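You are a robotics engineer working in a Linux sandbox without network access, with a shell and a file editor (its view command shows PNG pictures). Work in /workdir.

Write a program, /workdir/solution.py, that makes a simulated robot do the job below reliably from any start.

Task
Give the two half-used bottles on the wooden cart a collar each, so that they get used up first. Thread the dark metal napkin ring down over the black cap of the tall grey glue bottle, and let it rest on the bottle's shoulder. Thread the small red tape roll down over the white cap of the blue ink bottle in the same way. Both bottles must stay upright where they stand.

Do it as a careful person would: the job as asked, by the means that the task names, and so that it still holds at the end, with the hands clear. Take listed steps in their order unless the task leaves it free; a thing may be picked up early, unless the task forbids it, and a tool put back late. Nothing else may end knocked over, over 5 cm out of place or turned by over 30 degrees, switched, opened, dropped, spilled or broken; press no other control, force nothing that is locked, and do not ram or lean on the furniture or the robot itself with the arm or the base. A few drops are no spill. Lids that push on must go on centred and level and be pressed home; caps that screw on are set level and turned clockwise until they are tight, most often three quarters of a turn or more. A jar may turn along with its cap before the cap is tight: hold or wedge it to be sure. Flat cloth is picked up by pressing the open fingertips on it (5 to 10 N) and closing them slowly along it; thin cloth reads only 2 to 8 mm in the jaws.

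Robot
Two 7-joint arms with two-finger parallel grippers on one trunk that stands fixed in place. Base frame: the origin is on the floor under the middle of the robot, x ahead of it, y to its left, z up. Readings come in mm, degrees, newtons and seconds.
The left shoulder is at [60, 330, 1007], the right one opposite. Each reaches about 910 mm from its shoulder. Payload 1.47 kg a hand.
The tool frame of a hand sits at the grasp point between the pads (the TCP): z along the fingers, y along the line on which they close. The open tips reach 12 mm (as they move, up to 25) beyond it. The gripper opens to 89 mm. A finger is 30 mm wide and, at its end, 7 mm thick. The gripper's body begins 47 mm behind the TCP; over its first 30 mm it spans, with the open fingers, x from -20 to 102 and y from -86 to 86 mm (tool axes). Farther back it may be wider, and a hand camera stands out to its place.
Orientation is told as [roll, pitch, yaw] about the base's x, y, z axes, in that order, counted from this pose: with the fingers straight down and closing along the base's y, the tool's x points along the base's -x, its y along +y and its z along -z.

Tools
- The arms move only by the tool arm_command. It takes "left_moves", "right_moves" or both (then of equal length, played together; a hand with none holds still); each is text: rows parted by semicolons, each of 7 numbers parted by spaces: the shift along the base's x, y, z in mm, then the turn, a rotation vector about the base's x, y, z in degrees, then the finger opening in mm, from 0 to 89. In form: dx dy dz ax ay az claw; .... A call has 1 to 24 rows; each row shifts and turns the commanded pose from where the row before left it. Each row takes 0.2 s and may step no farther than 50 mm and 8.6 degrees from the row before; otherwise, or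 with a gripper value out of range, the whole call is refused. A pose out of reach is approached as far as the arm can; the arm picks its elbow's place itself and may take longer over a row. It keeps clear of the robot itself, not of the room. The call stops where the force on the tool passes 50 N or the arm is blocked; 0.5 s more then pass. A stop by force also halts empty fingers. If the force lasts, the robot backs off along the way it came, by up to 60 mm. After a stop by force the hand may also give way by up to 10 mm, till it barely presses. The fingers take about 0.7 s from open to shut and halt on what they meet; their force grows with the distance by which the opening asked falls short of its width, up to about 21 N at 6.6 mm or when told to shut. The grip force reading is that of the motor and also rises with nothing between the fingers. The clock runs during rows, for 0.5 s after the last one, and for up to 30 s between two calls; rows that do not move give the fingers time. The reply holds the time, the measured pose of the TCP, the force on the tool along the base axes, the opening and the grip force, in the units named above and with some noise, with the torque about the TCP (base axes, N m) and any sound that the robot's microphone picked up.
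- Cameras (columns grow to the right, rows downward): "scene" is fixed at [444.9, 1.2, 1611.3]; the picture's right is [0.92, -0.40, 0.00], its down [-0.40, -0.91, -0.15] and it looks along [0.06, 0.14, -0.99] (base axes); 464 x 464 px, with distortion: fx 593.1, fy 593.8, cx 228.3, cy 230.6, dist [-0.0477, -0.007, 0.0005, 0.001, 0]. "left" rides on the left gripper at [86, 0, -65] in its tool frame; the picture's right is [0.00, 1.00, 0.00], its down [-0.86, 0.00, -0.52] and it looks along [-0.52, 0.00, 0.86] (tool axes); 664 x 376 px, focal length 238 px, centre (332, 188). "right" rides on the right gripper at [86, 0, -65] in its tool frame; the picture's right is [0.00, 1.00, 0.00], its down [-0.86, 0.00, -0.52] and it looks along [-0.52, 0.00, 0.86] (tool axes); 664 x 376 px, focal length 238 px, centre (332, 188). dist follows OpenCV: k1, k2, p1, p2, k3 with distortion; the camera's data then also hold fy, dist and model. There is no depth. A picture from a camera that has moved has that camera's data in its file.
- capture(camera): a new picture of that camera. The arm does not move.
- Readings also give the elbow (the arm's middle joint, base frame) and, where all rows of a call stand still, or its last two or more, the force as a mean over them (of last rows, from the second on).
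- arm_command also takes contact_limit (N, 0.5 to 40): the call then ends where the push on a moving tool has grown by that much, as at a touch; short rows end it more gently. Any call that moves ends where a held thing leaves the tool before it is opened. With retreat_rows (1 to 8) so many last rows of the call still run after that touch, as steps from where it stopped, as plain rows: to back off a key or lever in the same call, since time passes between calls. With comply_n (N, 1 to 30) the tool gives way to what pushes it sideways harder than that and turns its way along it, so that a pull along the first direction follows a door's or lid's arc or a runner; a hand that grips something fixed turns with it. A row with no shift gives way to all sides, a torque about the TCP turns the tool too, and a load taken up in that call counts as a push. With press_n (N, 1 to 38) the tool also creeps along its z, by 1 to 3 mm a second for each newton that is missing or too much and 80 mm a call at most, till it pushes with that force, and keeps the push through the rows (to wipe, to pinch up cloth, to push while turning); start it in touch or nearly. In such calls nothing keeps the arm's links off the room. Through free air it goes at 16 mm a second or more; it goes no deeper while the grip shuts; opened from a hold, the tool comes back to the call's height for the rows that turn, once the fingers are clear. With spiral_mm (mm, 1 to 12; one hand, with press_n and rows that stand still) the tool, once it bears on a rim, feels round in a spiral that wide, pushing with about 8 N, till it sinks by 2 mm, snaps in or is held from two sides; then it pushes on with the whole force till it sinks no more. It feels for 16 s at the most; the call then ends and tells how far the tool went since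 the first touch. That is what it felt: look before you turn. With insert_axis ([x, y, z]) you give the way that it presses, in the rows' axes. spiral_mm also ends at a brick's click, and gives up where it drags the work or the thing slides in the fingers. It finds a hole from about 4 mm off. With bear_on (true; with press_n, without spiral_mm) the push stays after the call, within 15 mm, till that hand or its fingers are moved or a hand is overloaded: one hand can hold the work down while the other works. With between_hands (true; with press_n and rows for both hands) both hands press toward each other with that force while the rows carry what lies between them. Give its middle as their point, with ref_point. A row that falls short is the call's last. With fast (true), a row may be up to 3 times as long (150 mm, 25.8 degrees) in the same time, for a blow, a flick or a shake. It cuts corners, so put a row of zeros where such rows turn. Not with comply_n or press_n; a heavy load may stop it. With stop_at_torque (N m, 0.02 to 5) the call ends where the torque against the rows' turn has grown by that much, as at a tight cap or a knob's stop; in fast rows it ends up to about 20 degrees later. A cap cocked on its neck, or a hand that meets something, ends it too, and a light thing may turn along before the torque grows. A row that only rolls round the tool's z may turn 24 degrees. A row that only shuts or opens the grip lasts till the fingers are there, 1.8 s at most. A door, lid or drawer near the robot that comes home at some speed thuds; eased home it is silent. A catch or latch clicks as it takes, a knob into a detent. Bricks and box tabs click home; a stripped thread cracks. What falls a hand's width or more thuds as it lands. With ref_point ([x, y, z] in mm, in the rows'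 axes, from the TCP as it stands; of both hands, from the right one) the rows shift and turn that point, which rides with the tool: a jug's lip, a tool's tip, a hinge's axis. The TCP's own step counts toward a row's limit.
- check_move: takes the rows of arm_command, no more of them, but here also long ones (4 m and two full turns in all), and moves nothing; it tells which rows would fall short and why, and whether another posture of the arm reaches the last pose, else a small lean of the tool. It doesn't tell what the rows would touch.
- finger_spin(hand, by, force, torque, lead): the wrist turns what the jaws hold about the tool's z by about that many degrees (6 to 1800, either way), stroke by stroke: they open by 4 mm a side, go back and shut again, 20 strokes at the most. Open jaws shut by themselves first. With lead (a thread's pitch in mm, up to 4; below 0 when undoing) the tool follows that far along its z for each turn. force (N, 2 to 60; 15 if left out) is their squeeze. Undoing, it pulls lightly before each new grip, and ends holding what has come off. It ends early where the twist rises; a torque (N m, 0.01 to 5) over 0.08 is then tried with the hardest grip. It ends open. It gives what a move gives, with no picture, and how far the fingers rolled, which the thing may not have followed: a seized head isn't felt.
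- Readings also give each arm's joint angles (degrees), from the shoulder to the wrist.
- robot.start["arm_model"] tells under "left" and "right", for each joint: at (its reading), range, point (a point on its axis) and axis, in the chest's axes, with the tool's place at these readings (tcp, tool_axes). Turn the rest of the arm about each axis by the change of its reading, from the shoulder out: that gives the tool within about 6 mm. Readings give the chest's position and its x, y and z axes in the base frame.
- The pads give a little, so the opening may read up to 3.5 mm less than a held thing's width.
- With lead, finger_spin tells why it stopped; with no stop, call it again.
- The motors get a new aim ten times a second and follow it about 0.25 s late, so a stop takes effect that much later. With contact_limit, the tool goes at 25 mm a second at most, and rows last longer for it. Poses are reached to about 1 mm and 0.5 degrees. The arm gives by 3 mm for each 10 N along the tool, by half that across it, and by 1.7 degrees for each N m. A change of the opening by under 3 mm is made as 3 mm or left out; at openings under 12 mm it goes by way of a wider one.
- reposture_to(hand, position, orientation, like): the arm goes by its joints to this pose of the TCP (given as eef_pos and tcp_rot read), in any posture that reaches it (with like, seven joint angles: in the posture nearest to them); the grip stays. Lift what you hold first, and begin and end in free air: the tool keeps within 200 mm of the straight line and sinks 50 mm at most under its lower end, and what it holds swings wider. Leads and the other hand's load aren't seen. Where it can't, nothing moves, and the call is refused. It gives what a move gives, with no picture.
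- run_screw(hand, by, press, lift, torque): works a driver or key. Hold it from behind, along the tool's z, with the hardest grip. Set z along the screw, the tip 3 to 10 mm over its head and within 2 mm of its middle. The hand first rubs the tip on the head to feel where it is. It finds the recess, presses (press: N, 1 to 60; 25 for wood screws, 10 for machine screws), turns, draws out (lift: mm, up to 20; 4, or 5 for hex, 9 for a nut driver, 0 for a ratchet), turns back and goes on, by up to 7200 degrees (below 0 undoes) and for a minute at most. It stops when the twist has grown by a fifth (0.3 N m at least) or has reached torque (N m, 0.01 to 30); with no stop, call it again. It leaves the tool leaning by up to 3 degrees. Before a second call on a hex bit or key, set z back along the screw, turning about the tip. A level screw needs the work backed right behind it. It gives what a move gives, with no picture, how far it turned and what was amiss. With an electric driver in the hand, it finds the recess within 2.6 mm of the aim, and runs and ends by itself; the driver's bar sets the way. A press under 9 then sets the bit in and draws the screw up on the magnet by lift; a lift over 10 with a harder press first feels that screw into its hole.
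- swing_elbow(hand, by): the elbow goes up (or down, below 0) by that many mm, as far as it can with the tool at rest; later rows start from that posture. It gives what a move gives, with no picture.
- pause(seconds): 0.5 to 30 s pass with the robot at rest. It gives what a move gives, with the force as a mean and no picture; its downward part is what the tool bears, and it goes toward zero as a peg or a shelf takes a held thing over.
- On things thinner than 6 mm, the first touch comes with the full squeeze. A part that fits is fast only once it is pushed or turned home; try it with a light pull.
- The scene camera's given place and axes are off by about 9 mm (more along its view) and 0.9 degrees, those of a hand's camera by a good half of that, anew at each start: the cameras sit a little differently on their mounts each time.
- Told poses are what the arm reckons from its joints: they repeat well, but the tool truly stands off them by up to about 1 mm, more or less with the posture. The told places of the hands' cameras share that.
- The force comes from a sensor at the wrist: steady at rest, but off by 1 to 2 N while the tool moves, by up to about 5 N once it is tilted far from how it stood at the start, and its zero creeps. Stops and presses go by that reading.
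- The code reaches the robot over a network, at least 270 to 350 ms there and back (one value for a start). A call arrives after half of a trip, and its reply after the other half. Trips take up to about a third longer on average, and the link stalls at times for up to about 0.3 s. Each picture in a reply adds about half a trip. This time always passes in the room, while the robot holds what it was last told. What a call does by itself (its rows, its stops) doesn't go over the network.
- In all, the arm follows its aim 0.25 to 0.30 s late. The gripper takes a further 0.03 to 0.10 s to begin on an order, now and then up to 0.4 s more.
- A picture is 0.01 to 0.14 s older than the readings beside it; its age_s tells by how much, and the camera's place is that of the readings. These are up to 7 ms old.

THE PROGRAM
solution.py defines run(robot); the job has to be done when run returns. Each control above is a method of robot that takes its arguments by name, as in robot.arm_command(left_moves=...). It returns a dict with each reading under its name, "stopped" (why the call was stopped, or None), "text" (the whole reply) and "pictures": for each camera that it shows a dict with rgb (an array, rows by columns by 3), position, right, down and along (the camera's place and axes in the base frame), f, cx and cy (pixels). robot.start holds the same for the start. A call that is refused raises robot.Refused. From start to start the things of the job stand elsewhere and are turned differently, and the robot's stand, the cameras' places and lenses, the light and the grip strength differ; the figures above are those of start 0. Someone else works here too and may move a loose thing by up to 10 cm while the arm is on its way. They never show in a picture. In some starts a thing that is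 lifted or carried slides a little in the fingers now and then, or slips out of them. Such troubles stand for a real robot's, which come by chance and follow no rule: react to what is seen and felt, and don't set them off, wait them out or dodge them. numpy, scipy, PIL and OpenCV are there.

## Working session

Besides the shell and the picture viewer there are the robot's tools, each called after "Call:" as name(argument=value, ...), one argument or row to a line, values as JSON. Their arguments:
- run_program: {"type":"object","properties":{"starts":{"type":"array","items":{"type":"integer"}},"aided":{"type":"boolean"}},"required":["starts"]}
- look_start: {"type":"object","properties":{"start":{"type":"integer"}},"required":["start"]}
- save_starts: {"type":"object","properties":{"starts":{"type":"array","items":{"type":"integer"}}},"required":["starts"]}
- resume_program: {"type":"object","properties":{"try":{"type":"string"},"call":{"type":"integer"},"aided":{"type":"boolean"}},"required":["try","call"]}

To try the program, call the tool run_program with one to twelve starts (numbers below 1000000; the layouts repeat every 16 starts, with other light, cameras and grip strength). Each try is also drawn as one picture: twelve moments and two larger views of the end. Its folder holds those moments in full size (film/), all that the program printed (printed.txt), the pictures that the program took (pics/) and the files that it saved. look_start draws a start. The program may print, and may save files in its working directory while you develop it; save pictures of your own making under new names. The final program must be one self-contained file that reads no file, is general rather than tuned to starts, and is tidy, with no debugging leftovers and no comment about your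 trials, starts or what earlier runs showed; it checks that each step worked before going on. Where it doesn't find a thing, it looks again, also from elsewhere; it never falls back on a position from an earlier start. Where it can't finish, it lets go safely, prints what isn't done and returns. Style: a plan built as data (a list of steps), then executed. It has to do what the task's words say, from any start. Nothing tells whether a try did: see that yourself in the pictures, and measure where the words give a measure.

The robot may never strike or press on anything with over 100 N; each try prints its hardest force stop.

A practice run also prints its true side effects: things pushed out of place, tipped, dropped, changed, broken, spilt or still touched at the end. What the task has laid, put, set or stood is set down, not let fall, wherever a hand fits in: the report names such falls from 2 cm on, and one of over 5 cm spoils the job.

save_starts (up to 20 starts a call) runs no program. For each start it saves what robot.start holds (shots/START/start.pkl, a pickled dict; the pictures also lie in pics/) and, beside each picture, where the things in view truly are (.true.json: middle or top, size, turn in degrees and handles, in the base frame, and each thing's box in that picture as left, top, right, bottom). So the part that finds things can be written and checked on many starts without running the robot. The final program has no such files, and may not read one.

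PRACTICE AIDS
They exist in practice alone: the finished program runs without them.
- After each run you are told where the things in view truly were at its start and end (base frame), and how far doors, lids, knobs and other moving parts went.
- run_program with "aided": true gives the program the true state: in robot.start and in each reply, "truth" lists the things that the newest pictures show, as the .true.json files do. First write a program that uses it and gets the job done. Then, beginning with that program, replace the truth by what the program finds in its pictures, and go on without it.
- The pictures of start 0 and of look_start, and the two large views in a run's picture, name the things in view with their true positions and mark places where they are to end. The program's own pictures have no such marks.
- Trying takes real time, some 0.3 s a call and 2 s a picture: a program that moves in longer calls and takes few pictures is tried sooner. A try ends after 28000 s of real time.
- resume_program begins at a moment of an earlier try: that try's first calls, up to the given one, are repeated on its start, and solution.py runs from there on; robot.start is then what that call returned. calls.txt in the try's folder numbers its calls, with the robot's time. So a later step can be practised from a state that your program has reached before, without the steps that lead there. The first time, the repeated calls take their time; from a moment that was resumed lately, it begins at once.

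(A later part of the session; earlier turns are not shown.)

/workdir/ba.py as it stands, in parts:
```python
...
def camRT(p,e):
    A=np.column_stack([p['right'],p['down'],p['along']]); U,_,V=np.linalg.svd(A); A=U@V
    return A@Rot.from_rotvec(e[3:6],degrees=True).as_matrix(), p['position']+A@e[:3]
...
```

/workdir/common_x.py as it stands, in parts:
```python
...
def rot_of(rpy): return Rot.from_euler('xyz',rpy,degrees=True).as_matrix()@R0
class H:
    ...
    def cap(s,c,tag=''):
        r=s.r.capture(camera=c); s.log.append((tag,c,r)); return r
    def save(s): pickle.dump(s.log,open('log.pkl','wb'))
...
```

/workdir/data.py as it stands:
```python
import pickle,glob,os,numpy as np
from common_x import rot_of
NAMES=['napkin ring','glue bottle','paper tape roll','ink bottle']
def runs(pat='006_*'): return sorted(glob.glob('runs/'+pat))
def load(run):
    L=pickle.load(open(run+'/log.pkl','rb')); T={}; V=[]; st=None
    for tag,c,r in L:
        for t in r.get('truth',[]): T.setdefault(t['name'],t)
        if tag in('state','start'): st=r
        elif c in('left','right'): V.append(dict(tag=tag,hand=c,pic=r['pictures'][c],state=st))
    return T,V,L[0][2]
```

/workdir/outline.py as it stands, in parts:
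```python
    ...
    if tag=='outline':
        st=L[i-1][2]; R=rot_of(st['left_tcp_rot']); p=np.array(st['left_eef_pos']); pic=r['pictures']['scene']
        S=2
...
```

View /workdir/m.png

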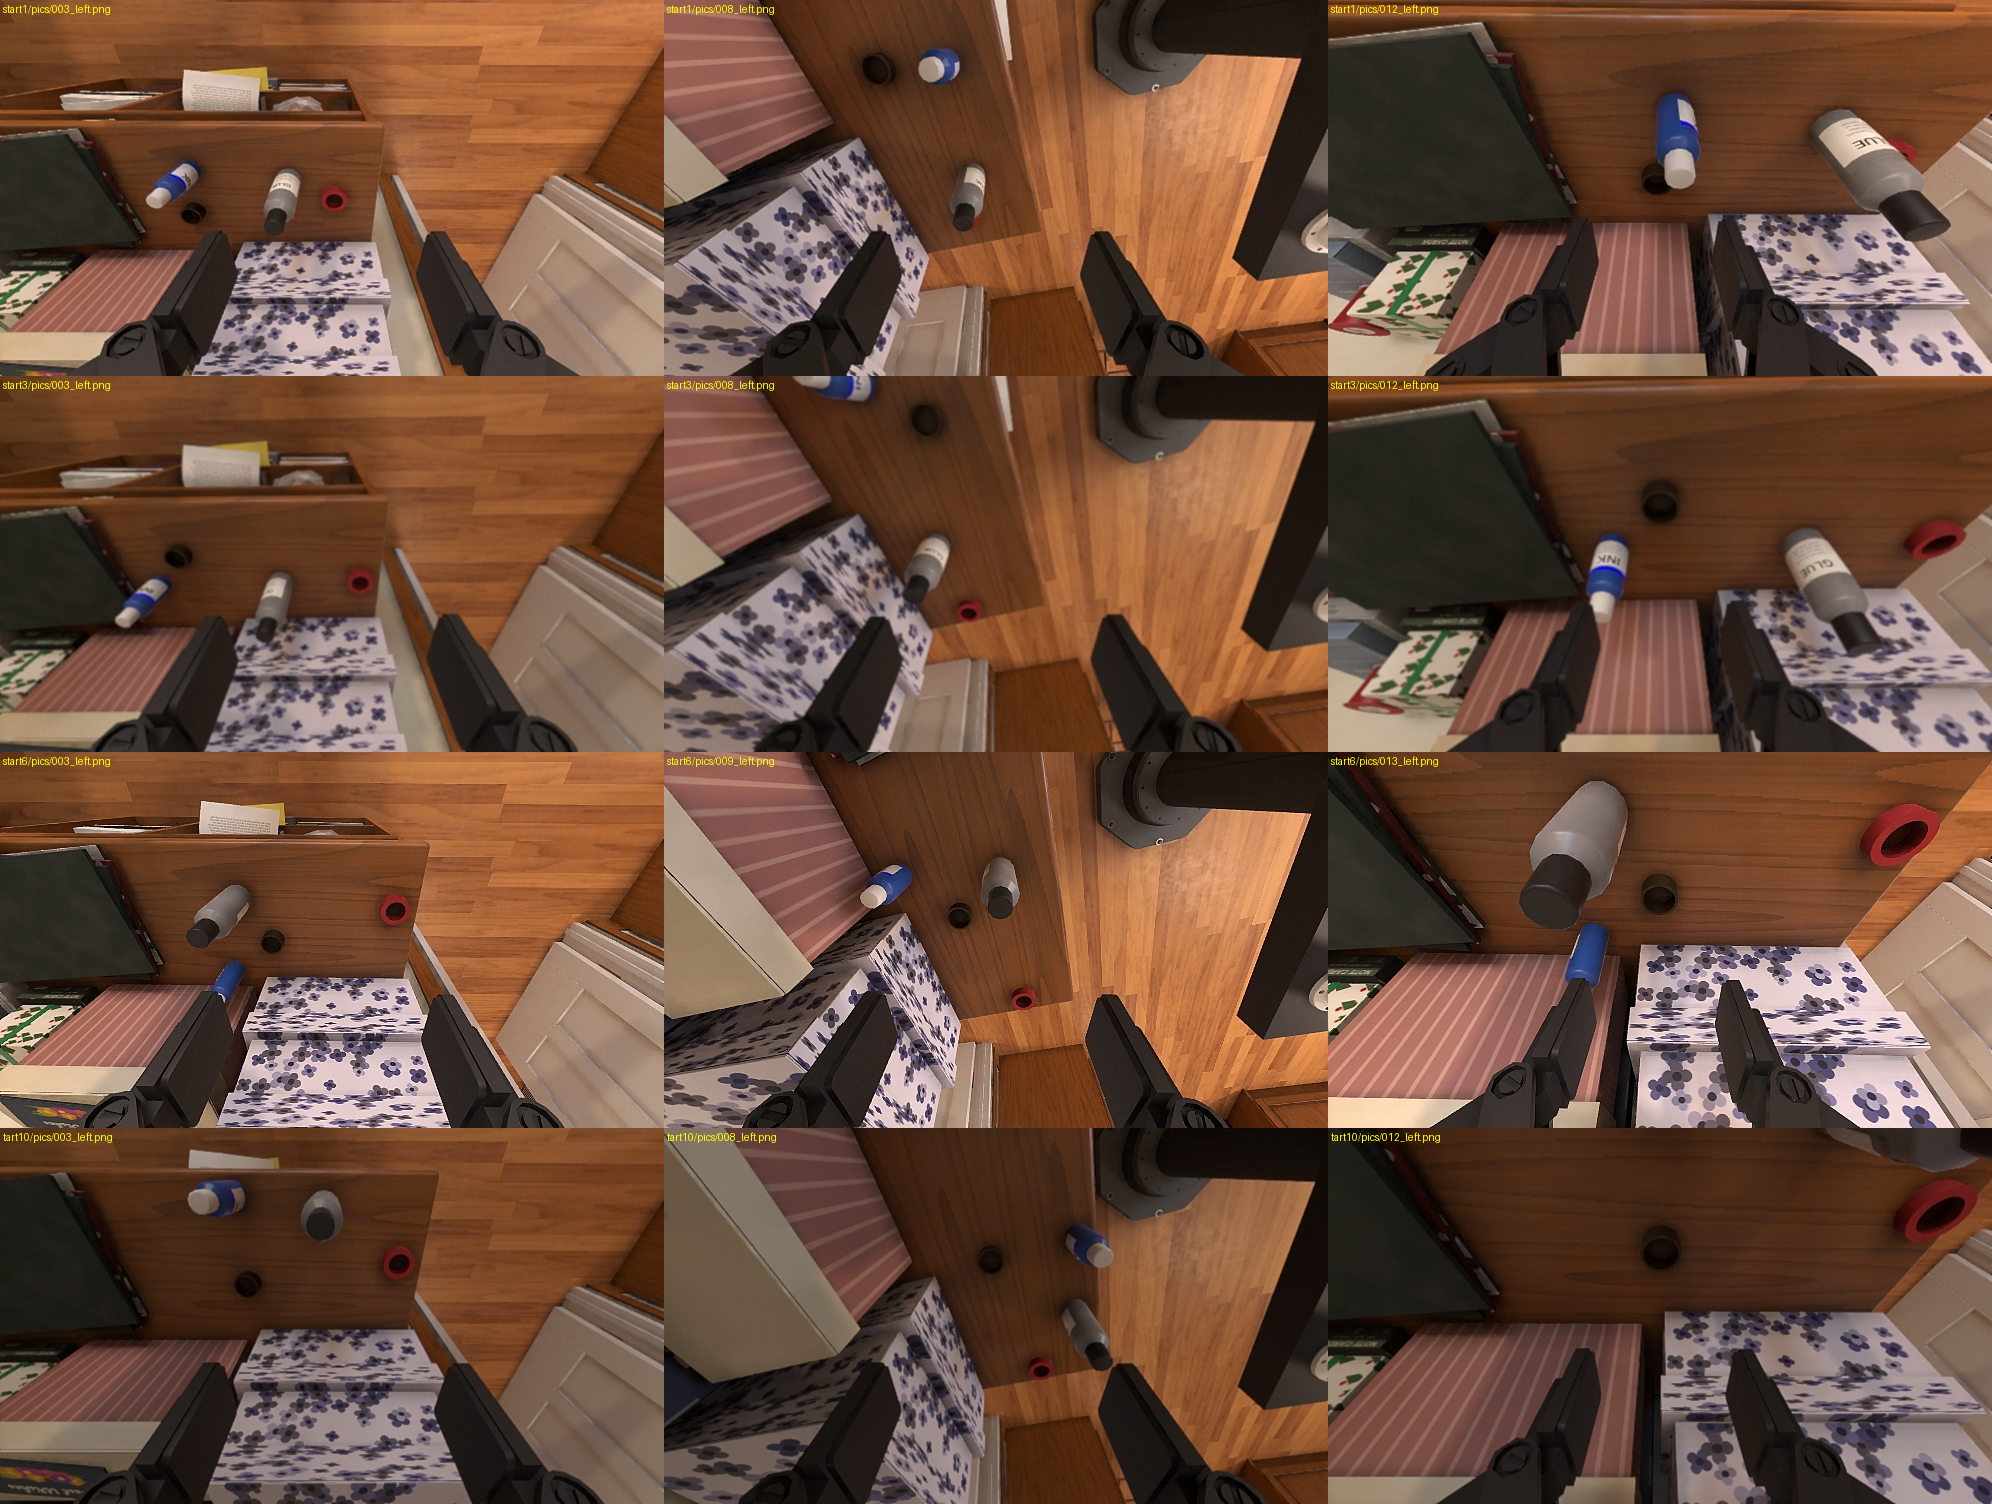

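```bash
cd /workdir; cat > fing0.py <<'E'
from data import *
import cv2, ba
e=np.array([0.69,-4.39,10.65,-0.59,0.1,-0.12])
cal=pickle.load(open('cal.pkl','rb'))
out=[]
for r,h in (('runs/006_start1','left'),('runs/006_start13','right')):
    T,V,S=load(r); vs=[v for v in V if v['hand']==h and v['tag']=='survey']
    im=np.max([v['pic']['rgb'] for v in vs]+[S['pictures'][h]['rgb']],0)
    im=(255*(im/255)**.5).astype(np.uint8)
    v=vs[0]; R,c=ba.camRT(v['pic'],cal[r,h]); Rt=rot_of(v['state'][h+'_tcp_rot']); t=np.array(v['state'][h+'_eef_pos'])
    im=cv2.resize(im[216:376,392:612],None,fx=4,fy=4,interpolation=cv2.INTER_CUBIC)
    for P in [(15,44.4,12),(-15,44.4,12),(15,51.4,12),(15,51.4,-10),(-15,44.4,-30),(15,44.4,-30),(15,51.4,-30),(-15,44.4,-10)]:
        d=(t+Rt@np.array(P)-c)@R; uv=237.5*d[:2]/d[2]+[331.5,187.5]; q=((uv-[392,216]+.5)*4).astype(int)
        cv2.circle(im,tuple(map(int,q)),3,(0,255,0),-1); cv2.putText(im,str(P),tuple(map(int,q+5)),0,.4,(255,255,0))
    out.append(im)
cv2.imwrite('m.png',np.hstack(out)[...,::-1])
E
python3 fing0.py
```

```text
(no output)
```

View /workdir/m.png

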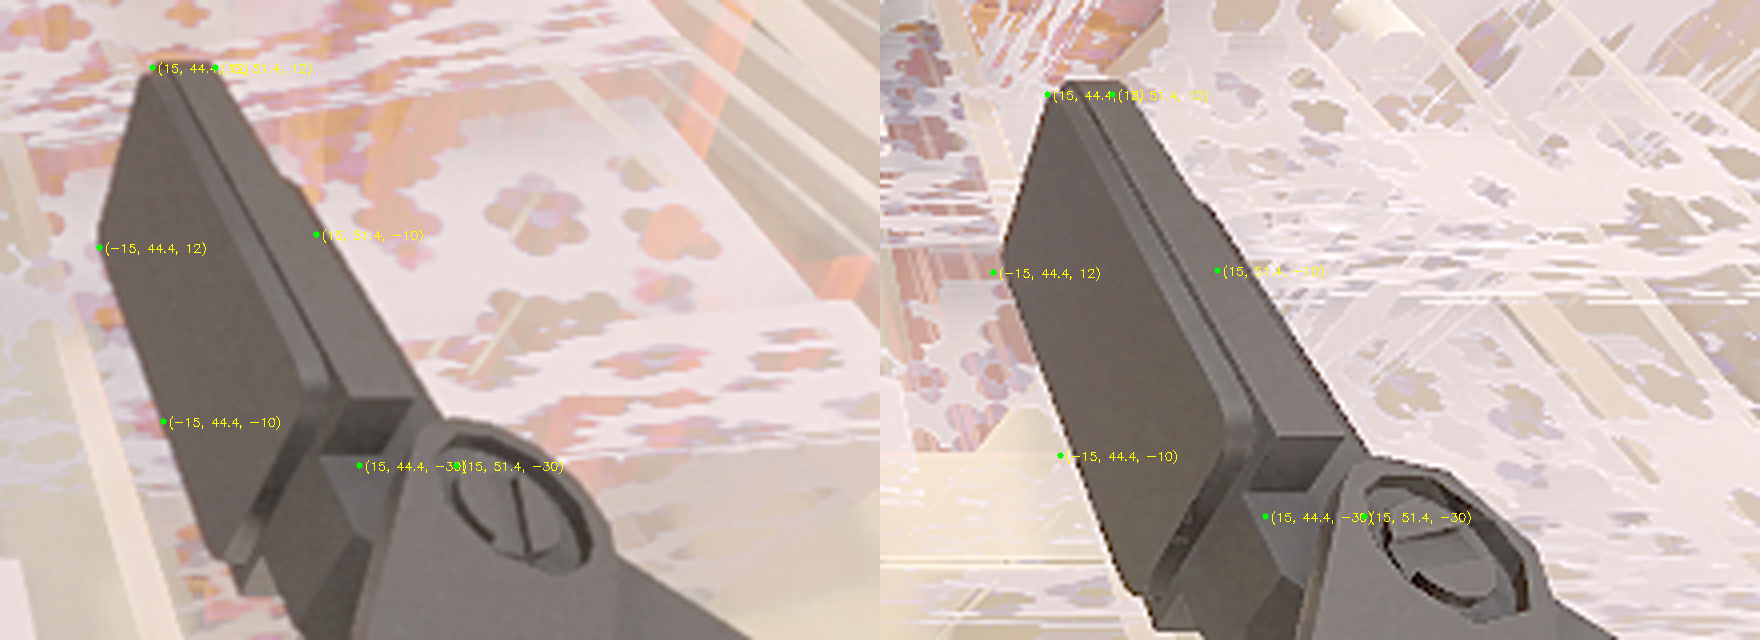

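```bash
cd /workdir; mkdir -p src; cat > src/eng0.py <<'E'
import cv2, numpy as np
from scipy.spatial.transform import Rotation
def turn(v): return Rotation.from_rotvec(v,degrees=True).as_matrix()
def unit(v): return v/np.maximum(np.linalg.norm(v,axis=-1,keepdims=True),1e-9)
def sample(image,uv):
    flat=uv.reshape(-1,2).astype(np.float32); n=len(flat)
    flat=np.concatenate([flat,np.zeros((-n%512,2),np.float32)]).reshape(-1,512,2)
    out=cv2.remap(image,flat,None,cv2.INTER_LINEAR,borderMode=cv2.BORDER_REPLICATE)
    return out.reshape(-1,*image.shape[2:])[:n].reshape(*uv.shape[:-1],*image.shape[2:])
CONTRAST=np.array([[.33,.33,.33],[1.2,-1.2,0],[.5,.5,-1.]],np.float32).T
def find_edges(image,uv,normal,reach):
    steps=np.arange(-reach-1.5,reach+1.6,.5)
    line=uv[:,None]+steps[:,None]*normal[:,None]
    along=normal[:,None,::-1]*[1,-1]
    profile=sum(sample(image,line+k*along) for k in(-1,0,1))/3
    strength=np.linalg.norm((profile[:,4:]-profile[:,:-4])@CONTRAST,axis=-1)/(profile.mean((1,2))[:,None]+20)
    before,mid,after=strength[:,:-2],strength[:,1:-1],strength[:,2:]; steps=steps[3:-3]
    peaks=np.where((mid>=before)&(mid>after),mid,0)
    k=np.argmax(np.sqrt(peaks)*np.exp(-.5*(steps/reach)**2),1); i=np.arange(len(uv))
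    bend=np.minimum(before[i,k]-2*mid[i,k]+after[i,k],-1e-6)
    return steps[k]+np.clip(.25*(before[i,k]-after[i,k])/bend,-.5,.5),np.clip((peaks[i,k]-.04)/.16,0,1)
E
cat > fing1.py <<'E'
import sys; sys.path.insert(0,'src')
from eng0 import *
from data import *
from scipy.optimize import least_squares
np.set_printoptions(suppress=True,linewidth=200,precision=2)
cal=pickle.load(open('cal.pkl','rb'))
s31,c31=0.517,0.856
A0=np.array([[0,1,0],[-c31,0,-s31],[-s31,0,c31]]).T; A0=A0/np.linalg.norm(A0,axis=0); C0=np.array([86.,0,-65])
# edges: (x, y-gap/2, z) pairs
E0=np.array([[[-15,0,7],[-15,0,-22]],[[11,0,12],[-11,0,12]],[[15,6,12],[15,2.5,12]],[[15,7.5,-1],[15,7.5,9]],[[15,8.5,-22],[15,8.5,-7]]],float)
NP=[24,14,4,10,16]
def pts(E,gap):
    P=[];T=[];I=[]
    for s in(1,-1):
        for k,((a,b),n) in enumerate(zip(E,NP)):
            p=(np.linspace(a,b,n)+[0,gap/2,0])*[1,s,1]; P.append(p); T.append(np.tile(s*unit(b-a)*[1,s,1],(n,1))); I+= [k]*n
    return np.vstack(P),np.vstack(T),np.array(I)
def proj(e,P):
    d=(P-C0-A0@e[:3])@(A0@turn(e[3:6])); return 237.5*d[...,:2]/d[...,2:]+[331.5,187.5]
def uvn(e,P,T):
    uv=proj(e,P); t=unit(proj(e,P+.1*T)-uv); return uv,t[:,::-1]*[1,-1]
def inside(uv): return (uv[...,1]<372)
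def calib(im,E,gap):
    P,T,I=pts(E,gap); g=np.log(im.mean(2)+10); g=np.minimum(g,np.percentile(g,40))
    uv,n=uvn(np.zeros(6),P,T)
    G=np.stack(np.meshgrid(np.arange(-14,15,1.5),np.arange(-14,15,1.5),np.arange(-24,25,3)),-1).reshape(-1,3)
    d=((P-C0)@A0)[None]-G[:,None]; U=237.5*d[...,:2]/d[...,2:]+[331.5,187.5]
    sc=((sample(g,U+3*n)-sample(g,U-3*n))*inside(U)).mean(1)
    e=np.r_[G[np.argmax(sc)],0,0,0]; best=sc.max()
    for reach in(5,3,2,2):
        uv,n=uvn(e,P,T); o,w=find_edges(im,uv,n,reach); w=w*inside(uv); tgt=uv+o[:,None]*n
        s=least_squares(lambda x:np.r_[w*np.sum((proj(x,P)-tgt)*n,1),x[3:]*.3],e,loss='cauchy',f_scale=reach/5); e=s.x
    return e,(tgt,n,w),best,np.median(np.abs(s.fun))
D=[]
for r in runs():
    T,V,S=load(r)
    for h in('left','right'):
        vs=[v for v in V if v['hand']==h and v['tag']=='survey']
        im=np.max([v['pic']['rgb'] for v in vs]+[S['pictures'][h]['rgb']],0).astype(np.float32)
        D.append((r,h,im,vs[0]['state'][h+'_finger_gap']))
if __name__=='__main__':
  E=E0.copy()
  for it in range(3):
    R=[calib(im,E,g) for r,h,im,g in D]
    mask=np.zeros_like(E); 
    def unpack(x):
        F=E0.copy(); F[0,:,0]+=x[0]; F[0,:,1]+=x[1]; F[1,:,2]+=x[2]; F[1,:,1]+=x[1]; F[2,:,2]+=x[3]; F[3,:,1]+=x[4]; F[3,:,0]+=x[5]; F[4,:,1]+=x[6]; F[4,:,0]+=x[7]; F[2,:,0]+=x[8]
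        return F
    def f(x):
        F=unpack(x); o=[x[:9]*[.5,2,.5,.5,.2,.2,.1,.1,.2]]
        for k,((r,h,im,g),(e,(tgt,n,w),_,_)) in enumerate(zip(D,R)):
            ek=x[9+6*k:15+6*k]; P,_,_=pts(F,g); o.append(w*np.sum((proj(ek,P)-tgt)*n,1)); o.append((ek[3:]-cal[r,h][3:])*3); o.append((ek[:3]-cal[r,h][:3])*[.3,.2,.1])
        return np.concatenate(o)
    s=least_squares(f,np.r_[np.zeros(9),np.concatenate([x[0] for x in R])],loss='soft_l1',f_scale=.5,max_nfev=15); E=unpack(s.x); print(s.x[:9])
  R=[calib(im,E,g) for r,h,im,g in D]
  for (r,h,im,g),(e,_,b,m) in zip(D,R): print(r[-7:],h[0],g,e,e-cal[r,h],round(b,2),round(m,2))
  print(E.round(2).tolist()); np.save('E.npy',E)
E
time python3 fing1.py
```

```text
[-1.24 -0.   -6.76 -7.32  0.51 -1.73 -1.14 -0.43 -0.84]
[-2.25 -0.04 -6.73 -7.46  0.78 -3.24 -1.45 -0.94 -1.57]
[-1.93  0.24 -4.76 -3.79  0.52 -1.65 -1.5   0.08 -3.1 ]
_start1 l 88.7 [-12.18 -12.84  -0.37  -0.02  -0.32  -0.1 ] [-13.08 -13.9    0.16   0.05  -0.6    0.07] 0.2 0.05
_start1 r 88.7 [ -9.74  10.5  -11.26   0.64  -0.82   0.92] [-13.82   9.56 -18.32   0.61  -1.19   0.83] 0.21 0.11
start10 l 88.8 [18.5  -8.83  8.36  1.81 -1.65  1.96] [ 19.89 -12.51  -0.73   1.58  -1.65   2.25] 0.17 0.0
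start10 r 88.8 [-15.09  -8.67   8.94   0.33   0.51  -0.42] [-19.63  -9.88   5.82   0.79   0.13  -0.32] 0.2 0.06
start13 l 89.0 [ 17.32 -12.25   6.42   0.88  -0.61   1.14] [ 18.23 -10.85   6.01   1.13  -0.55   0.71] 0.16 0.0
start13 r 89.0 [-20.5  -13.89  -4.63  -1.01   1.85  -3.16] [-22.06 -13.3   -3.98  -0.76   2.08  -3.13] 0.21 0.03
start15 l 88.9 [ -5.23 -15.36 -13.     0.17  -2.35   2.33] [ -6.78 -19.63   1.2   -0.47  -1.87   2.63] 0.15 0.03
start15 r 88.9 [ 10.88 -10.32   5.14   1.05   0.8   -1.27] [15.49 -7.86  3.95  1.19  0.5  -2.08] 0.18 0.0
_start3 l 88.9 [  2.58 -14.83 -16.78  -0.38   1.66  -2.95] [  2.26 -15.67 -19.49   0.18   1.92  -3.61] 0.16 0.03
_start3 r 88.9 [-14.02  -8.57   7.74   1.29   0.35   0.32] [-17.69 -10.66   6.43   0.87   0.1    0.48] 0.2 0.02
_start5 l 88.8 [18.47 -7.27 -2.63  3.66 -1.95  1.15] [21.67 -6.41  7.22  3.25 -1.75  0.59] 0.2 0.06
_start5 r 88.8 [-15.31  -9.09   0.55   2.9    0.78  -0.42] [-15.88 -11.14   0.02   2.39   1.07  -0.58] 0.18 0.03
_start6 l 88.8 [ -2.17 -22.26 -16.6   -5.3   -0.32   3.19] [ -5.61 -23.79 -17.92  -5.53   0.26   3.94] 0.22 0.16
_start6 r 88.8 [  1.08 -13.62 -24.84  -0.43  -2.12   3.91] [ -0.81 -18.69 -16.75   0.56  -1.87   3.65] 0.19 0.05
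_start9 l 88.7 [-20.54  -2.17   3.88   4.68   2.59  -1.35] [-22.91  -5.46   6.29   4.89   2.44  -1.16] 0.2 0.06
_start9 r 88.7 [-11.79 -11.99   8.48  -0.39  -0.09  -0.61] [-21.   -13.29   7.53  -0.33  -0.05  -0.67] 0.22 0.07
[[[-16.93, 0.24, 7.0], [-16.93, 0.24, -22.0]], [[11.0, 0.24, 7.24], [-11.0, 0.24, 7.24]], [[11.9, 6.0, 8.21], [11.9, 2.5, 8.21]], [[13.35, 8.02, -1.0], [13.35, 8.02, 9.0]], [[15.08, 7.0, -22.0], [15.08, 7.0, -7.0]]]
real	0m33.080s
user	0m32.297s
sys	0m1.173s
```

```bash
cd /workdir; sed -i 's/return uv,t\[:,::-1\]\*\[1,-1\]/return uv,t[:,::-1]*[-1,1]/' fing1.py; time python3 fing1.py
```

```text
[-0.01  0.1  -0.64 -0.68 -1.08  1.14  6.09 -8.57 -0.62]
[-0.    0.08 -0.6  -0.55 -0.86  0.78  5.33 -7.55 -0.69]
[ 0.49 -0.2  -0.53 -0.64 -1.23  1.15  4.87 -7.06 -0.24]
_start1 l 88.7 [ 2.03  2.77 -1.17  0.02  0.15 -0.14] [ 1.13  1.71 -0.64  0.09 -0.13  0.03] 0.9 0.07
_start1 r 88.7 [5.34 0.36 7.55 0.08 0.24 0.06] [ 1.26 -0.59  0.49  0.06 -0.14 -0.03] 0.72 0.07
start10 l 88.8 [-2.34  3.39  9.75  0.1   0.28 -0.24] [-0.95 -0.3   0.66 -0.13  0.28  0.05] 0.81 0.05
start10 r 88.8 [ 4.34  2.11  2.47 -0.24  0.37 -0.08] [-0.19  0.89 -0.66  0.22 -0.02  0.01] 0.85 0.08
start13 l 89.0 [-1.89 -3.85  5.37  0.07  0.02  0.36] [-0.98 -2.45  4.96  0.32  0.09 -0.07] 0.84 0.06
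start13 r 89.0 [ 0.03  0.94 -0.19  0.13 -0.05  0.01] [-1.53  1.54  0.46  0.38  0.18  0.04] 0.85 0.15
start15 l 88.9 [  1.21   1.17 -10.03   0.55  -0.3   -0.47] [-0.33 -3.1   4.18 -0.09  0.18 -0.17] 0.82 0.07
start15 r 88.9 [-3.51 -1.25  3.44  0.05  0.    0.65] [ 1.1   1.21  2.25  0.19 -0.3  -0.15] 0.63 0.09
_start3 l 88.9 [ 0.83 -0.33  5.2  -0.46 -0.26  0.61] [ 0.52 -1.18  2.49  0.09  0.   -0.06] 0.78 0.16
_start3 r 88.9 [ 4.86  0.95  3.23  0.3  -0.05 -0.09] [ 1.19 -1.14  1.91 -0.13 -0.3   0.07] 0.72 0.13
_start5 l 88.8 [-3.31 -1.39 -8.2   0.49 -0.15  0.57] [-0.12 -0.53  1.65  0.08  0.05  0.01] 0.87 0.1
_start5 r 88.8 [ 1.94  2.84  1.6   0.57 -0.16  0.05] [ 1.37  0.79  1.06  0.06  0.13 -0.11] 0.74 0.05
_start6 l 88.8 [ 2.67  0.34  4.31  0.33 -0.49 -0.7 ] [-0.77 -1.18  2.99  0.1   0.09  0.05] 0.77 0.11
_start6 r 88.8 [ 2.13  3.47 -5.74 -0.86 -0.22  0.26] [ 0.24 -1.6   2.34  0.14  0.03  0.01] 0.83 0.07
_start9 l 88.7 [ 2.24  2.21  1.14 -0.14  0.2  -0.26] [-0.13 -1.09  3.56  0.07  0.05 -0.08] 0.83 0.08
_start9 r 88.7 [ 7.53  2.57  0.81  0.1  -0.01  0.19] [-1.68  1.26 -0.14  0.16  0.02  0.13] 0.79 0.06
[[[-14.51, -0.2, 7.0], [-14.51, -0.2, -22.0]], [[11.0, -0.2, 11.47], [-11.0, -0.2, 11.47]], [[14.76, 6.0, 11.36], [14.76, 2.5, 11.36]], [[16.15, 6.27, -1.0], [16.15, 6.27, 9.0]], [[7.94, 13.37, -22.0], [7.94, 13.37, -7.0]]]
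real	0m33.849s
user	0m34.429s
sys	0m1.036s
```

```bash
cd /workdir; cat > src/vision.py <<'E'
"""Thread the napkin ring over the glue bottle's cap and the tape roll over the ink bottle's cap.

Lengths are in mm, angles in degrees, places in the base frame unless a name says otherwise.
"""
from dataclasses import dataclass, field

import cv2
import numpy as np
from scipy import ndimage
from scipy.spatial.transform import Rotation

UP = np.array([0.0, 0.0, 1.0])
CART_TOP = 730.0
FINGERS_DOWN = np.diag([-1.0, 1.0, -1.0])


# ---------------------------------------------------------------- the things

@dataclass(frozen=True)
class Thing:
    """A round thing: its outer profile as (radius, height) from foot to top, and its hole."""
    name: str
    profile: tuple
    bore: float = 0.0      # radius of a ring's hole
    seat: float = 0.0      # height at which a collar's foot rests on a bottle
    colour: str = ""
    cap_colour: str = ""

    @property
    def radius(self):
        return self.profile[0][0]

    @property
    def height(self):
        return self.profile[-1][1]


NAPKIN_RING = Thing("napkin ring", ((18.0, 0), (18.0, 18.0)), bore=15.6, colour="olive")
TAPE_ROLL = Thing("tape roll", ((22.0, 0), (22.0, 15.0)), bore=14.2, colour="red")
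GLUE_BOTTLE = Thing("glue bottle", ((20.5, 0), (20.5, 88.0), (12.6, 98.0), (12.6, 124.4)),
                    seat=97.0, colour="grey", cap_colour="black")
INK_BOTTLE = Thing("ink bottle", ((16.6, 0), (16.6, 67.0), (10.2, 75.0), (10.2, 94.5)),
                   seat=72.0, colour="blue", cap_colour="white")
THINGS = (GLUE_BOTTLE, INK_BOTTLE, TAPE_ROLL, NAPKIN_RING)


# ---------------------------------------------------------------- geometry

def turn(vector):
    return Rotation.from_rotvec(vector, degrees=True).as_matrix()


def unit(vectors):
    return vectors / np.maximum(np.linalg.norm(vectors, axis=-1, keepdims=True), 1e-9)


def grid(*axes):
    return np.stack(np.meshgrid(*axes, indexing="ij"), -1).reshape(-1, len(axes))


def spokes(angles):
    return np.stack([np.cos(angles), np.sin(angles), np.zeros_like(angles)], -1)


@dataclass(frozen=True, eq=False)
class Frame:
    """A place with axes (as columns). a @ b is b, given in a, seen from a's parent."""
    at: np.ndarray
    axes: np.ndarray = field(default_factory=lambda: np.eye(3))

    def __matmul__(self, other):
        return Frame(self.out(other.at), self.axes @ other.axes)

    def inverse(self):
        return Frame(-self.at @ self.axes, self.axes.T)

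    def out(self, points):
        return points @ self.axes.T + self.at

    def into(self, points):
        return (points - self.at) @ self.axes

    def shifted(self, by):
        return Frame(self.at + by, self.axes)


def contains(thing, points, margin=0.0):
    """Which points, given in the thing's own frame, lie in it."""
    radius, height = np.hypot(points[..., 0], points[..., 1]), points[..., 2]
    radii, heights = np.transpose(thing.profile)
    return ((height > -margin) & (height < thing.height + margin)
            & (radius < np.interp(height, heights, radii) + margin)
            & (radius >= thing.bore - margin if thing.bore else True))


def outline(thing, eye):
    """Points and tangents of the edges that the thing shows to an eye, all in its own frame."""
    around = spokes(np.linspace(0, 2 * np.pi, 60, endpoint=False))
    corners = [(thing.bore, 0), *thing.profile, (thing.bore, thing.height)]
    corners += corners[:1] if thing.bore else []
    corners = np.array(corners, float)
    normals = unit(np.diff(corners, axis=0)[:, ::-1] * [1, -1])
    points, tangents = [], []
    for k in range(1, len(corners) - (0 if thing.bore else 1)):
        circle = corners[k, 0] * around + corners[k, 1] * UP
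        before, after = (np.sum((n[0] * around + n[1] * UP) * (eye - circle), 1) > 0
                         for n in (normals[k - 1], normals[k % len(normals)]))
        cap_foot = not thing.bore and k == len(corners) - 3
        shown = before & after if cap_foot else before != after
        points.append(circle[shown])
        tangents.append(np.cross(UP, around[shown]))
    distance, bearing = np.hypot(eye[0], eye[1]), np.arctan2(eye[1], eye[0])
    for (r0, z0), (r1, z1), normal in zip(thing.profile, thing.profile[1:], normals[1:]):
        cosine = (r0 - normal[1] * (eye[2] - z0) / normal[0]) / max(distance, 1e-6)
        if abs(cosine) < 1:
            count = int(np.clip((z1 - z0) / 2, 3, 20))
            for side in spokes(bearing + np.arccos(cosine) * np.array([1, -1])):
                line = np.linspace(r0 * side + z0 * UP, r1 * side + z1 * UP, count + 2)[1:-1]
                points.append(line)
                tangents.append(np.tile(unit(line[1] - line[0]), (count, 1)))
    return np.vstack(points), np.vstack(tangents)


def hidden(points, eye, thing, frame, margin):
    """Which points the thing, standing at frame, hides from the eye."""
    start, ray = frame.into(points), unit(frame.into(eye) - frame.into(points))
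    nearest = np.sum((thing.height / 2 * UP - start) * ray, 1)
    size = np.hypot(thing.radius, thing.height / 2) + max(margin, 0)
    steps = nearest[:, None] + np.arange(-size, size, 1.5)
    inside = contains(thing, start[:, None] + steps[..., None] * ray[:, None], margin)
    return (inside & (steps > 0)).any(1)
E
cat > geo1.py <<'E'
import sys; sys.path.insert(0,'src')
from vision import *
from eng0 import sample, find_edges
from data import *
import fing1
from scipy.optimize import least_squares
from dataclasses import replace
E=np.load('E.npy'); A0,C0=fing1.A0,fing1.C0
TH=dict(zip(NAMES,[NAPKIN_RING,GLUE_BOTTLE,TAPE_ROLL,INK_BOTTLE]))
MC={(r,h):fing1.calib(im,E,g)[0] for r,h,im,g in fing1.D}
def cam(v,e,mode):
    p=v['pic']; h=v['hand']
    if mode=='cam':
        A=Rotation.from_matrix(np.column_stack([p['right'],p['down'],p['along']])).as_matrix(); F=Frame(p['position'],A)
    else: F=Frame(np.array(v['state'][h+'_eef_pos']),rot_of(v['state'][h+'_tcp_rot']))@Frame(C0,A0)
    return F@Frame(e[:3],turn(e[3:]))
def pr(c,P): d=c.into(P); return 237.5*d[...,:2]/d[...,2:]+[331.5,187.5]
def fit(v,c,th,fr,others,sz):
    im=v['pic']['rgb'].astype(np.float32); x0=fr.at.copy(); x=x0.copy()
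    for reach in(4,3,2,2):
        fr=Frame(x); P,T=outline(th,fr.into(c.at)); P=fr.out(P)
        ok=~hidden(P,c.at,th,fr,-.3)
        for t,f in others: ok&=~hidden(P,c.at,t,f,2)
        uv=pr(c,P); ok&=(uv>4).all(1)&(uv<[660,372]).all(1)&((uv[:,1]<215)|(abs(uv[:,0]-332)<45))
        if ok.sum()<.6*len(ok): return None
        P,T,uv=P[ok],T[ok],uv[ok]; n=unit(pr(c,P+.1*T)-uv)[:,::-1]*[1,-1]
        o,w=find_edges(im,uv,n,reach); tg=uv+o[:,None]*n
        s=least_squares(lambda d:np.r_[w*np.sum((pr(c,P+d)-tg)*n,1),(x+d-x0)[2]/sz],np.zeros(3),loss='cauchy',f_scale=reach/4); x=x+s.x
    return x,P+s.x-x,T,tg,n,w,s.fun[:-1]
if __name__=='__main__':
  OBS=[]
  for mode in('cam','tcp'):
    err={}
    for r in runs():
        T,V,S=load(r); FR={n:Frame(np.r_[T[n]['centre'][:2],730.]) for n in NAMES}
        for v in V:
            c=cam(v,MC[r,v['hand']],mode)
            if mode=='cam' and r.endswith('t9'): print(v['hand'],np.round(rot_of(v['state'][v['hand']+'_tcp_rot']).T@(v['pic']['position']-v['state'][v['hand']+'_eef_pos']),1),end=' ')
            for n in NAMES:
                f=fit(v,c,TH[n],FR[n],[(TH[m],FR[m]) for m in NAMES if m!=n],.01)
                if f is None: continue
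                d=f[0]-FR[n].at; Rt=rot_of(v['state'][v['hand']+'_tcp_rot']); fw=unit(-Rt[:,0]*[1,1,0]); d=[d@fw,d@np.cross(UP,fw)]
                err.setdefault((v['hand'],v['tag']),[]).append(d); err.setdefault((n,v['tag']),[]).append(d)
                if mode=='cam': OBS.append((r,n,v,c,f))
    print('\n',mode)
    for k,d in sorted(err.items()): d=np.array(d); print(k,len(d),np.median(d,0),d.std(0),np.abs(d).max(0))
  pickle.dump((OBS,MC),open('obs.pkl','wb'))
E
time python3 geo1.py
```

```text
left [ 86.3   0.  -65.7] left [ 86.3  -0.1 -66.7] left [ 86.3  -0.1 -65.8] left [ 85.7  -0.  -66.4] left [ 86.7  -0.4 -65.4] right [ 86.8  -0.2 -64.3] right [ 87.1  -0.2 -64.3] right [ 86.1  -0.9 -64. ] right [ 87.5  -0.7 -64.1] right [ 88.1   0.5 -64.2] 
 cam
('glue bottle', 'near') 21 [ 0.87 -0.02] [1.14 0.73] [2.7  1.84]
('glue bottle', 'survey') 36 [ 0.37 -0.01] [1.09 0.84] [3.99 1.91]
('ink bottle', 'near') 15 [-0.5  -0.43] [1.56 0.78] [3.93 1.82]
('ink bottle', 'survey') 35 [-0.27 -0.17] [1.19 1.26] [3.16 4.2 ]
('left', 'near') 46 [0.54 0.08] [0.93 0.51] [2.81 1.46]
('left', 'survey') 74 [0.16 0.25] [0.9  0.55] [2.57 1.45]
('napkin ring', 'near') 27 [0.31 0.23] [1.08 0.89] [2.81 2.15]
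('napkin ring', 'survey') 40 [-0.06  0.2 ] [1.09 1.  ] [2.66 2.52]
('paper tape roll', 'near') 24 [ 0.28 -0.07] [0.93 0.74] [2.72 2.5 ]
('paper tape roll', 'survey') 44 [-0.08  0.  ] [1.   1.22] [2.8  4.61]
('right', 'near') 41 [-0.35 -0.34] [1.27 1.02] [3.93 2.5 ]
('right', 'survey') 81 [-0.27 -0.77] [1.21 1.33] [3.99 4.61]

 tcp
('glue bottle', 'near') 21 [ 0.79 -0.05] [1.04 0.66] [3.97 1.69]
('glue bottle', 'survey') 36 [ 0.4  -0.07] [0.85 0.72] [2.14 1.71]
('ink bottle', 'near') 15 [-0.55 -0.49] [0.89 0.97] [1.49 2.31]
('ink bottle', 'survey') 35 [-0.32 -0.15] [0.98 1.1 ] [2.63 3.  ]
('left', 'near') 46 [ 0.28 -0.02] [1.17 0.87] [3.97 2.34]
('left', 'survey') 73 [-0.16  0.34] [1.05 0.79] [2.62 2.41]
('napkin ring', 'near') 29 [0.25 0.14] [1.07 0.86] [3.44 1.47]
('napkin ring', 'survey') 40 [-0.28  0.06] [1.03 0.95] [2.62 2.41]
('paper tape roll', 'near') 25 [ 0.34 -0.46] [0.87 0.97] [2.5  3.21]
('paper tape roll', 'survey') 44 [-0.08 -0.13] [0.89 0.93] [2.11 2.42]
('right', 'near') 44 [ 0.33 -0.48] [0.96 0.9 ] [2.59 3.21]
('right', 'survey') 82 [-0.07 -0.49] [0.91 0.88] [2.63 3.  ]
real	0m14.545s
user	0m13.310s
sys	0m0.748s
```

```bash
cd /workdir; cat > geo2.py <<'E'
from geo1 import *
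OBS,_=pickle.load(open('obs.pkl','rb'))
# residual normal offsets by (radius,height) group -> linear fit of dr,dz per group
for n in NAMES:
    th=TH[n]; groups={}; rows=[]
    obs=[o for o in OBS if o[1]==n and np.linalg.norm(o[3].at-o[4][0])<330]
    prof=np.array(list(th.profile)+([(th.bore,0),(th.bore,th.height)] if th.bore else []))
    K=len(prof); Js=[];bs=[]
    for k,(r,_,v,c,(x,P,T,tg,nn,w,res)) in enumerate(obs):
        W=P+x; J=np.stack([np.sum((pr(c,W+.01*a)-pr(c,W))*nn,1)*100 for a in np.eye(3)],1)
        rad=unit(P*[1,1,0]); Jr=np.sum(J*rad,1); rr=np.hypot(P[:,0],P[:,1])
        A=np.zeros((len(P),2*K+3*len(obs)))
        for i in range(len(P)):
            d=np.hypot(prof[:,0]-rr[i],prof[:,1]-P[i,2]); j=d.argmin()
            if d[j]<.05: A[i,2*j]=Jr[i]; A[i,2*j+1]=J[i,2]
            else:
                j=np.searchsorted(np.array(th.profile)[:,1],P[i,2])-1; u=(P[i,2]-prof[j,1])/(prof[j+1,1]-prof[j,1])
                A[i,2*j]=Jr[i]*(1-u); A[i,2*j+2]=Jr[i]*u; A[i,2*j+1]=J[i,2]*(1-u); A[i,2*j+3]=J[i,2]*u
        A[:,2*K+3*k:2*K+3*k+3]=J; b=np.sum((tg-pr(c,W))*nn,1); Js.append(A*w[:,None]); bs.append(b*w)
    A=np.vstack(Js); b=np.concatenate(bs); pri=np.r_[np.tile([.3,.3],K),np.tile([.0001,.0001,1.],len(obs))]; pri[1]=30
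    if th.bore: pri[5]=30
    x=np.zeros(A.shape[1])
    for it in range(10):
        ww=1/(1+((A@x-b)/.5)**2); x=np.linalg.solve(A.T@(A*ww[:,None])+np.diag(pri**2),A.T@(b*ww))
    print(n,len(obs),(prof+x[:2*K].reshape(-1,2)).round(2).tolist(),'z',x[2*K+2::3].mean().round(2),x[2*K+2::3].std().round(2),'res',np.median(abs(A@x-b)).round(2))
# colours
def feats(rgb): 
    g=np.log(rgb+6.); return np.stack([g.mean(-1),g[...,1]-g[...,0],g[...,2]-g[...,0]],-1)
S={}
def add(k,f): S.setdefault(k,[]).append(f)
for r,n,v,c,(x,*_) in OBS:
    im=cv2.GaussianBlur(v['pic']['rgb'].astype(np.float32),(0,0),1); F=feats(im); th=TH[n]
    G=grid(np.arange(590,700,5.),np.arange(-150,160,5.),[730.]); uv=pr(c,G); ok=(uv>0).all(1)&(uv<[663,375]).all(1)
    f=sample(F,uv[ok]); f=f[(f[:,2]<-.7)&(f[:,1]<-.3)&(f[:,1]>-.95)]; wood=np.median(f,0); add('wood ref',wood[None]); add('wood',f[::10]-wood)
    a=spokes(np.arange(12)*np.pi/6)
    if th.bore:
        add(n,sample(F,pr(c,x+a*(th.bore+th.radius)/2+th.height*UP))-wood); add(n+' hole',sample(F,pr(c,x+a*th.bore/2+th.height*UP))-wood)
        add(n+' out',sample(F,pr(c,x+a*(th.radius+12)+th.height/2*UP))-wood)
    else:
        add(n+' cap',sample(F,pr(c,x+a*6+(th.height-3)*UP))-wood); b=th.profile[1]
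        P=x+a*(b[0]-2)+(b[1]+2)*UP; P=P[~hidden(P,c.at,replace(th,profile=((th.profile[-1][0]+1,0),(th.profile[-1][0]+1,th.height))),Frame(x),0)]
        if len(P): add(n+' shoulder',sample(F,pr(c,P))-wood)
T,V,_=load('runs/006_start6'); 
for r in runs():
    T,V,_=load(r); v=V[0]; c=cam(v,MC[r,'left'],'cam'); F=feats(cv2.GaussianBlur(v['pic']['rgb'].astype(np.float32),(0,0),1))
    G=grid(np.arange(590,700,5.),np.arange(-150,160,5.),[730.]); f=sample(F,pr(c,G)); f=f[(f[:,2]<-.7)&(f[:,1]<-.3)&(f[:,1]>-.95)]; wood=np.median(f,0)
    b=T['flat gift bag']['centre']; dx,dy=round((b[0]-572)/50)*50,round((b[1]+321)/50)*50
    add('bag',sample(F,pr(c,grid(np.arange(520,660,10.)+dx,np.arange(-260,-200,10.)+dy,[759.])))-wood)
    add('pink',sample(F,pr(c,grid([734.+dx],np.arange(-220,-100,5.)+dy,[735.,745,755])))-wood)
    add('flower',sample(F,pr(c,grid([711.+dx],np.arange(100,200,5.)+dy,[735.,745,755])))-wood)
for k,f in S.items(): f=np.vstack(f); print('%-22s'%k,*[np.percentile(f[:,i],[3,20,50,80,97]) for i in range(3)])
E
python3 geo2.py
```

```text
napkin ring 19 [[17.84, 0.0], [18.13, 17.74], [15.48, -0.0], [15.18, 18.51]] z 0.01 0.48 res 0.13
glue bottle 21 [[20.98, 0.0], [20.95, 87.54], [12.6, 97.5], [12.15, 122.93]] z 0.02 0.61 res 0.24
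paper tape roll 23 [[21.59, -0.0], [21.78, 15.04], [14.86, 0.0], [14.4, 15.11]] z 0.0 0.51 res 0.12
ink bottle 17 [[16.86, 0.0], [16.8, 65.76], [10.5, 73.51], [10.13, 92.61]] z -0.02 0.64 res 0.2
wood ref               [3.75 4.05 4.12 4.21 4.29] [-0.54 -0.52 -0.51 -0.5  -0.48] [-1.08 -1.04 -1.   -0.97 -0.93]
wood                   [-0.31 -0.08  0.    0.07  0.17] [-0.05 -0.02  0.    0.02  0.05] [-0.13 -0.05  0.    0.05  0.14]
glue bottle cap        [-0.42 -0.36 -0.3  -0.22 -0.07] [0.33 0.35 0.36 0.37 0.39] [0.66 0.7  0.73 0.79 0.84]
glue bottle shoulder   [0.19 0.34 0.55 0.72 0.88] [0.26 0.35 0.38 0.41 0.44] [0.6  0.74 0.82 0.86 0.92]
paper tape roll        [-0.2  -0.1  -0.04  0.04  0.12] [-0.72 -0.67 -0.63 -0.58 -0.5 ] [-0.31 -0.26 -0.22 -0.16 -0.09]
paper tape roll hole   [-1.51 -1.28 -1.08 -0.91 -0.73] [-0.85 -0.71 -0.3  -0.    0.08] [-0.47 -0.32 -0.05  0.23  0.33]
paper tape roll out    [-0.39 -0.17 -0.07  0.05  0.5 ] [-0.08 -0.04 -0.01  0.01  0.06] [-0.2  -0.09  0.    0.09  0.24]
ink bottle cap         [0.82 0.89 0.96 1.03 1.16] [0.35 0.37 0.38 0.39 0.41] [0.69 0.72 0.75 0.79 0.84]
ink bottle shoulder    [-0.19 -0.06  0.15  0.39  0.66] [0.3  0.46 0.66 0.74 0.81] [0.89 1.27 1.6  1.75 1.84]
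napkin ring            [-0.87 -0.69 -0.59 -0.5  -0.4 ] [-0.03  0.06  0.11  0.18  0.22] [-0.05  0.08  0.19  0.29  0.38]
napkin ring hole       [-1.89 -1.6  -1.32 -1.04 -0.79] [-0.11  0.    0.1   0.16  0.21] [0.   0.13 0.26 0.4  0.5 ]
napkin ring out        [-0.59 -0.32 -0.18 -0.08  0.04] [-0.09 -0.03  0.    0.03  0.17] [-0.19 -0.09  0.01  0.1   0.42]
bag                    [-0.47 -0.4  -0.35 -0.29 -0.22] [0.44 0.46 0.48 0.5  0.52] [0.72 0.75 0.77 0.79 0.82]
pink                   [-0.53 -0.16  0.22  0.42  0.61] [-0.    0.04  0.08  0.12  0.44] [0.27 0.34 0.43 0.53 1.15]
flower                 [-0.23  0.1   0.38  0.66  0.96] [0.27 0.33 0.36 0.39 0.4 ] [0.75 0.86 0.95 1.05 1.13]
```

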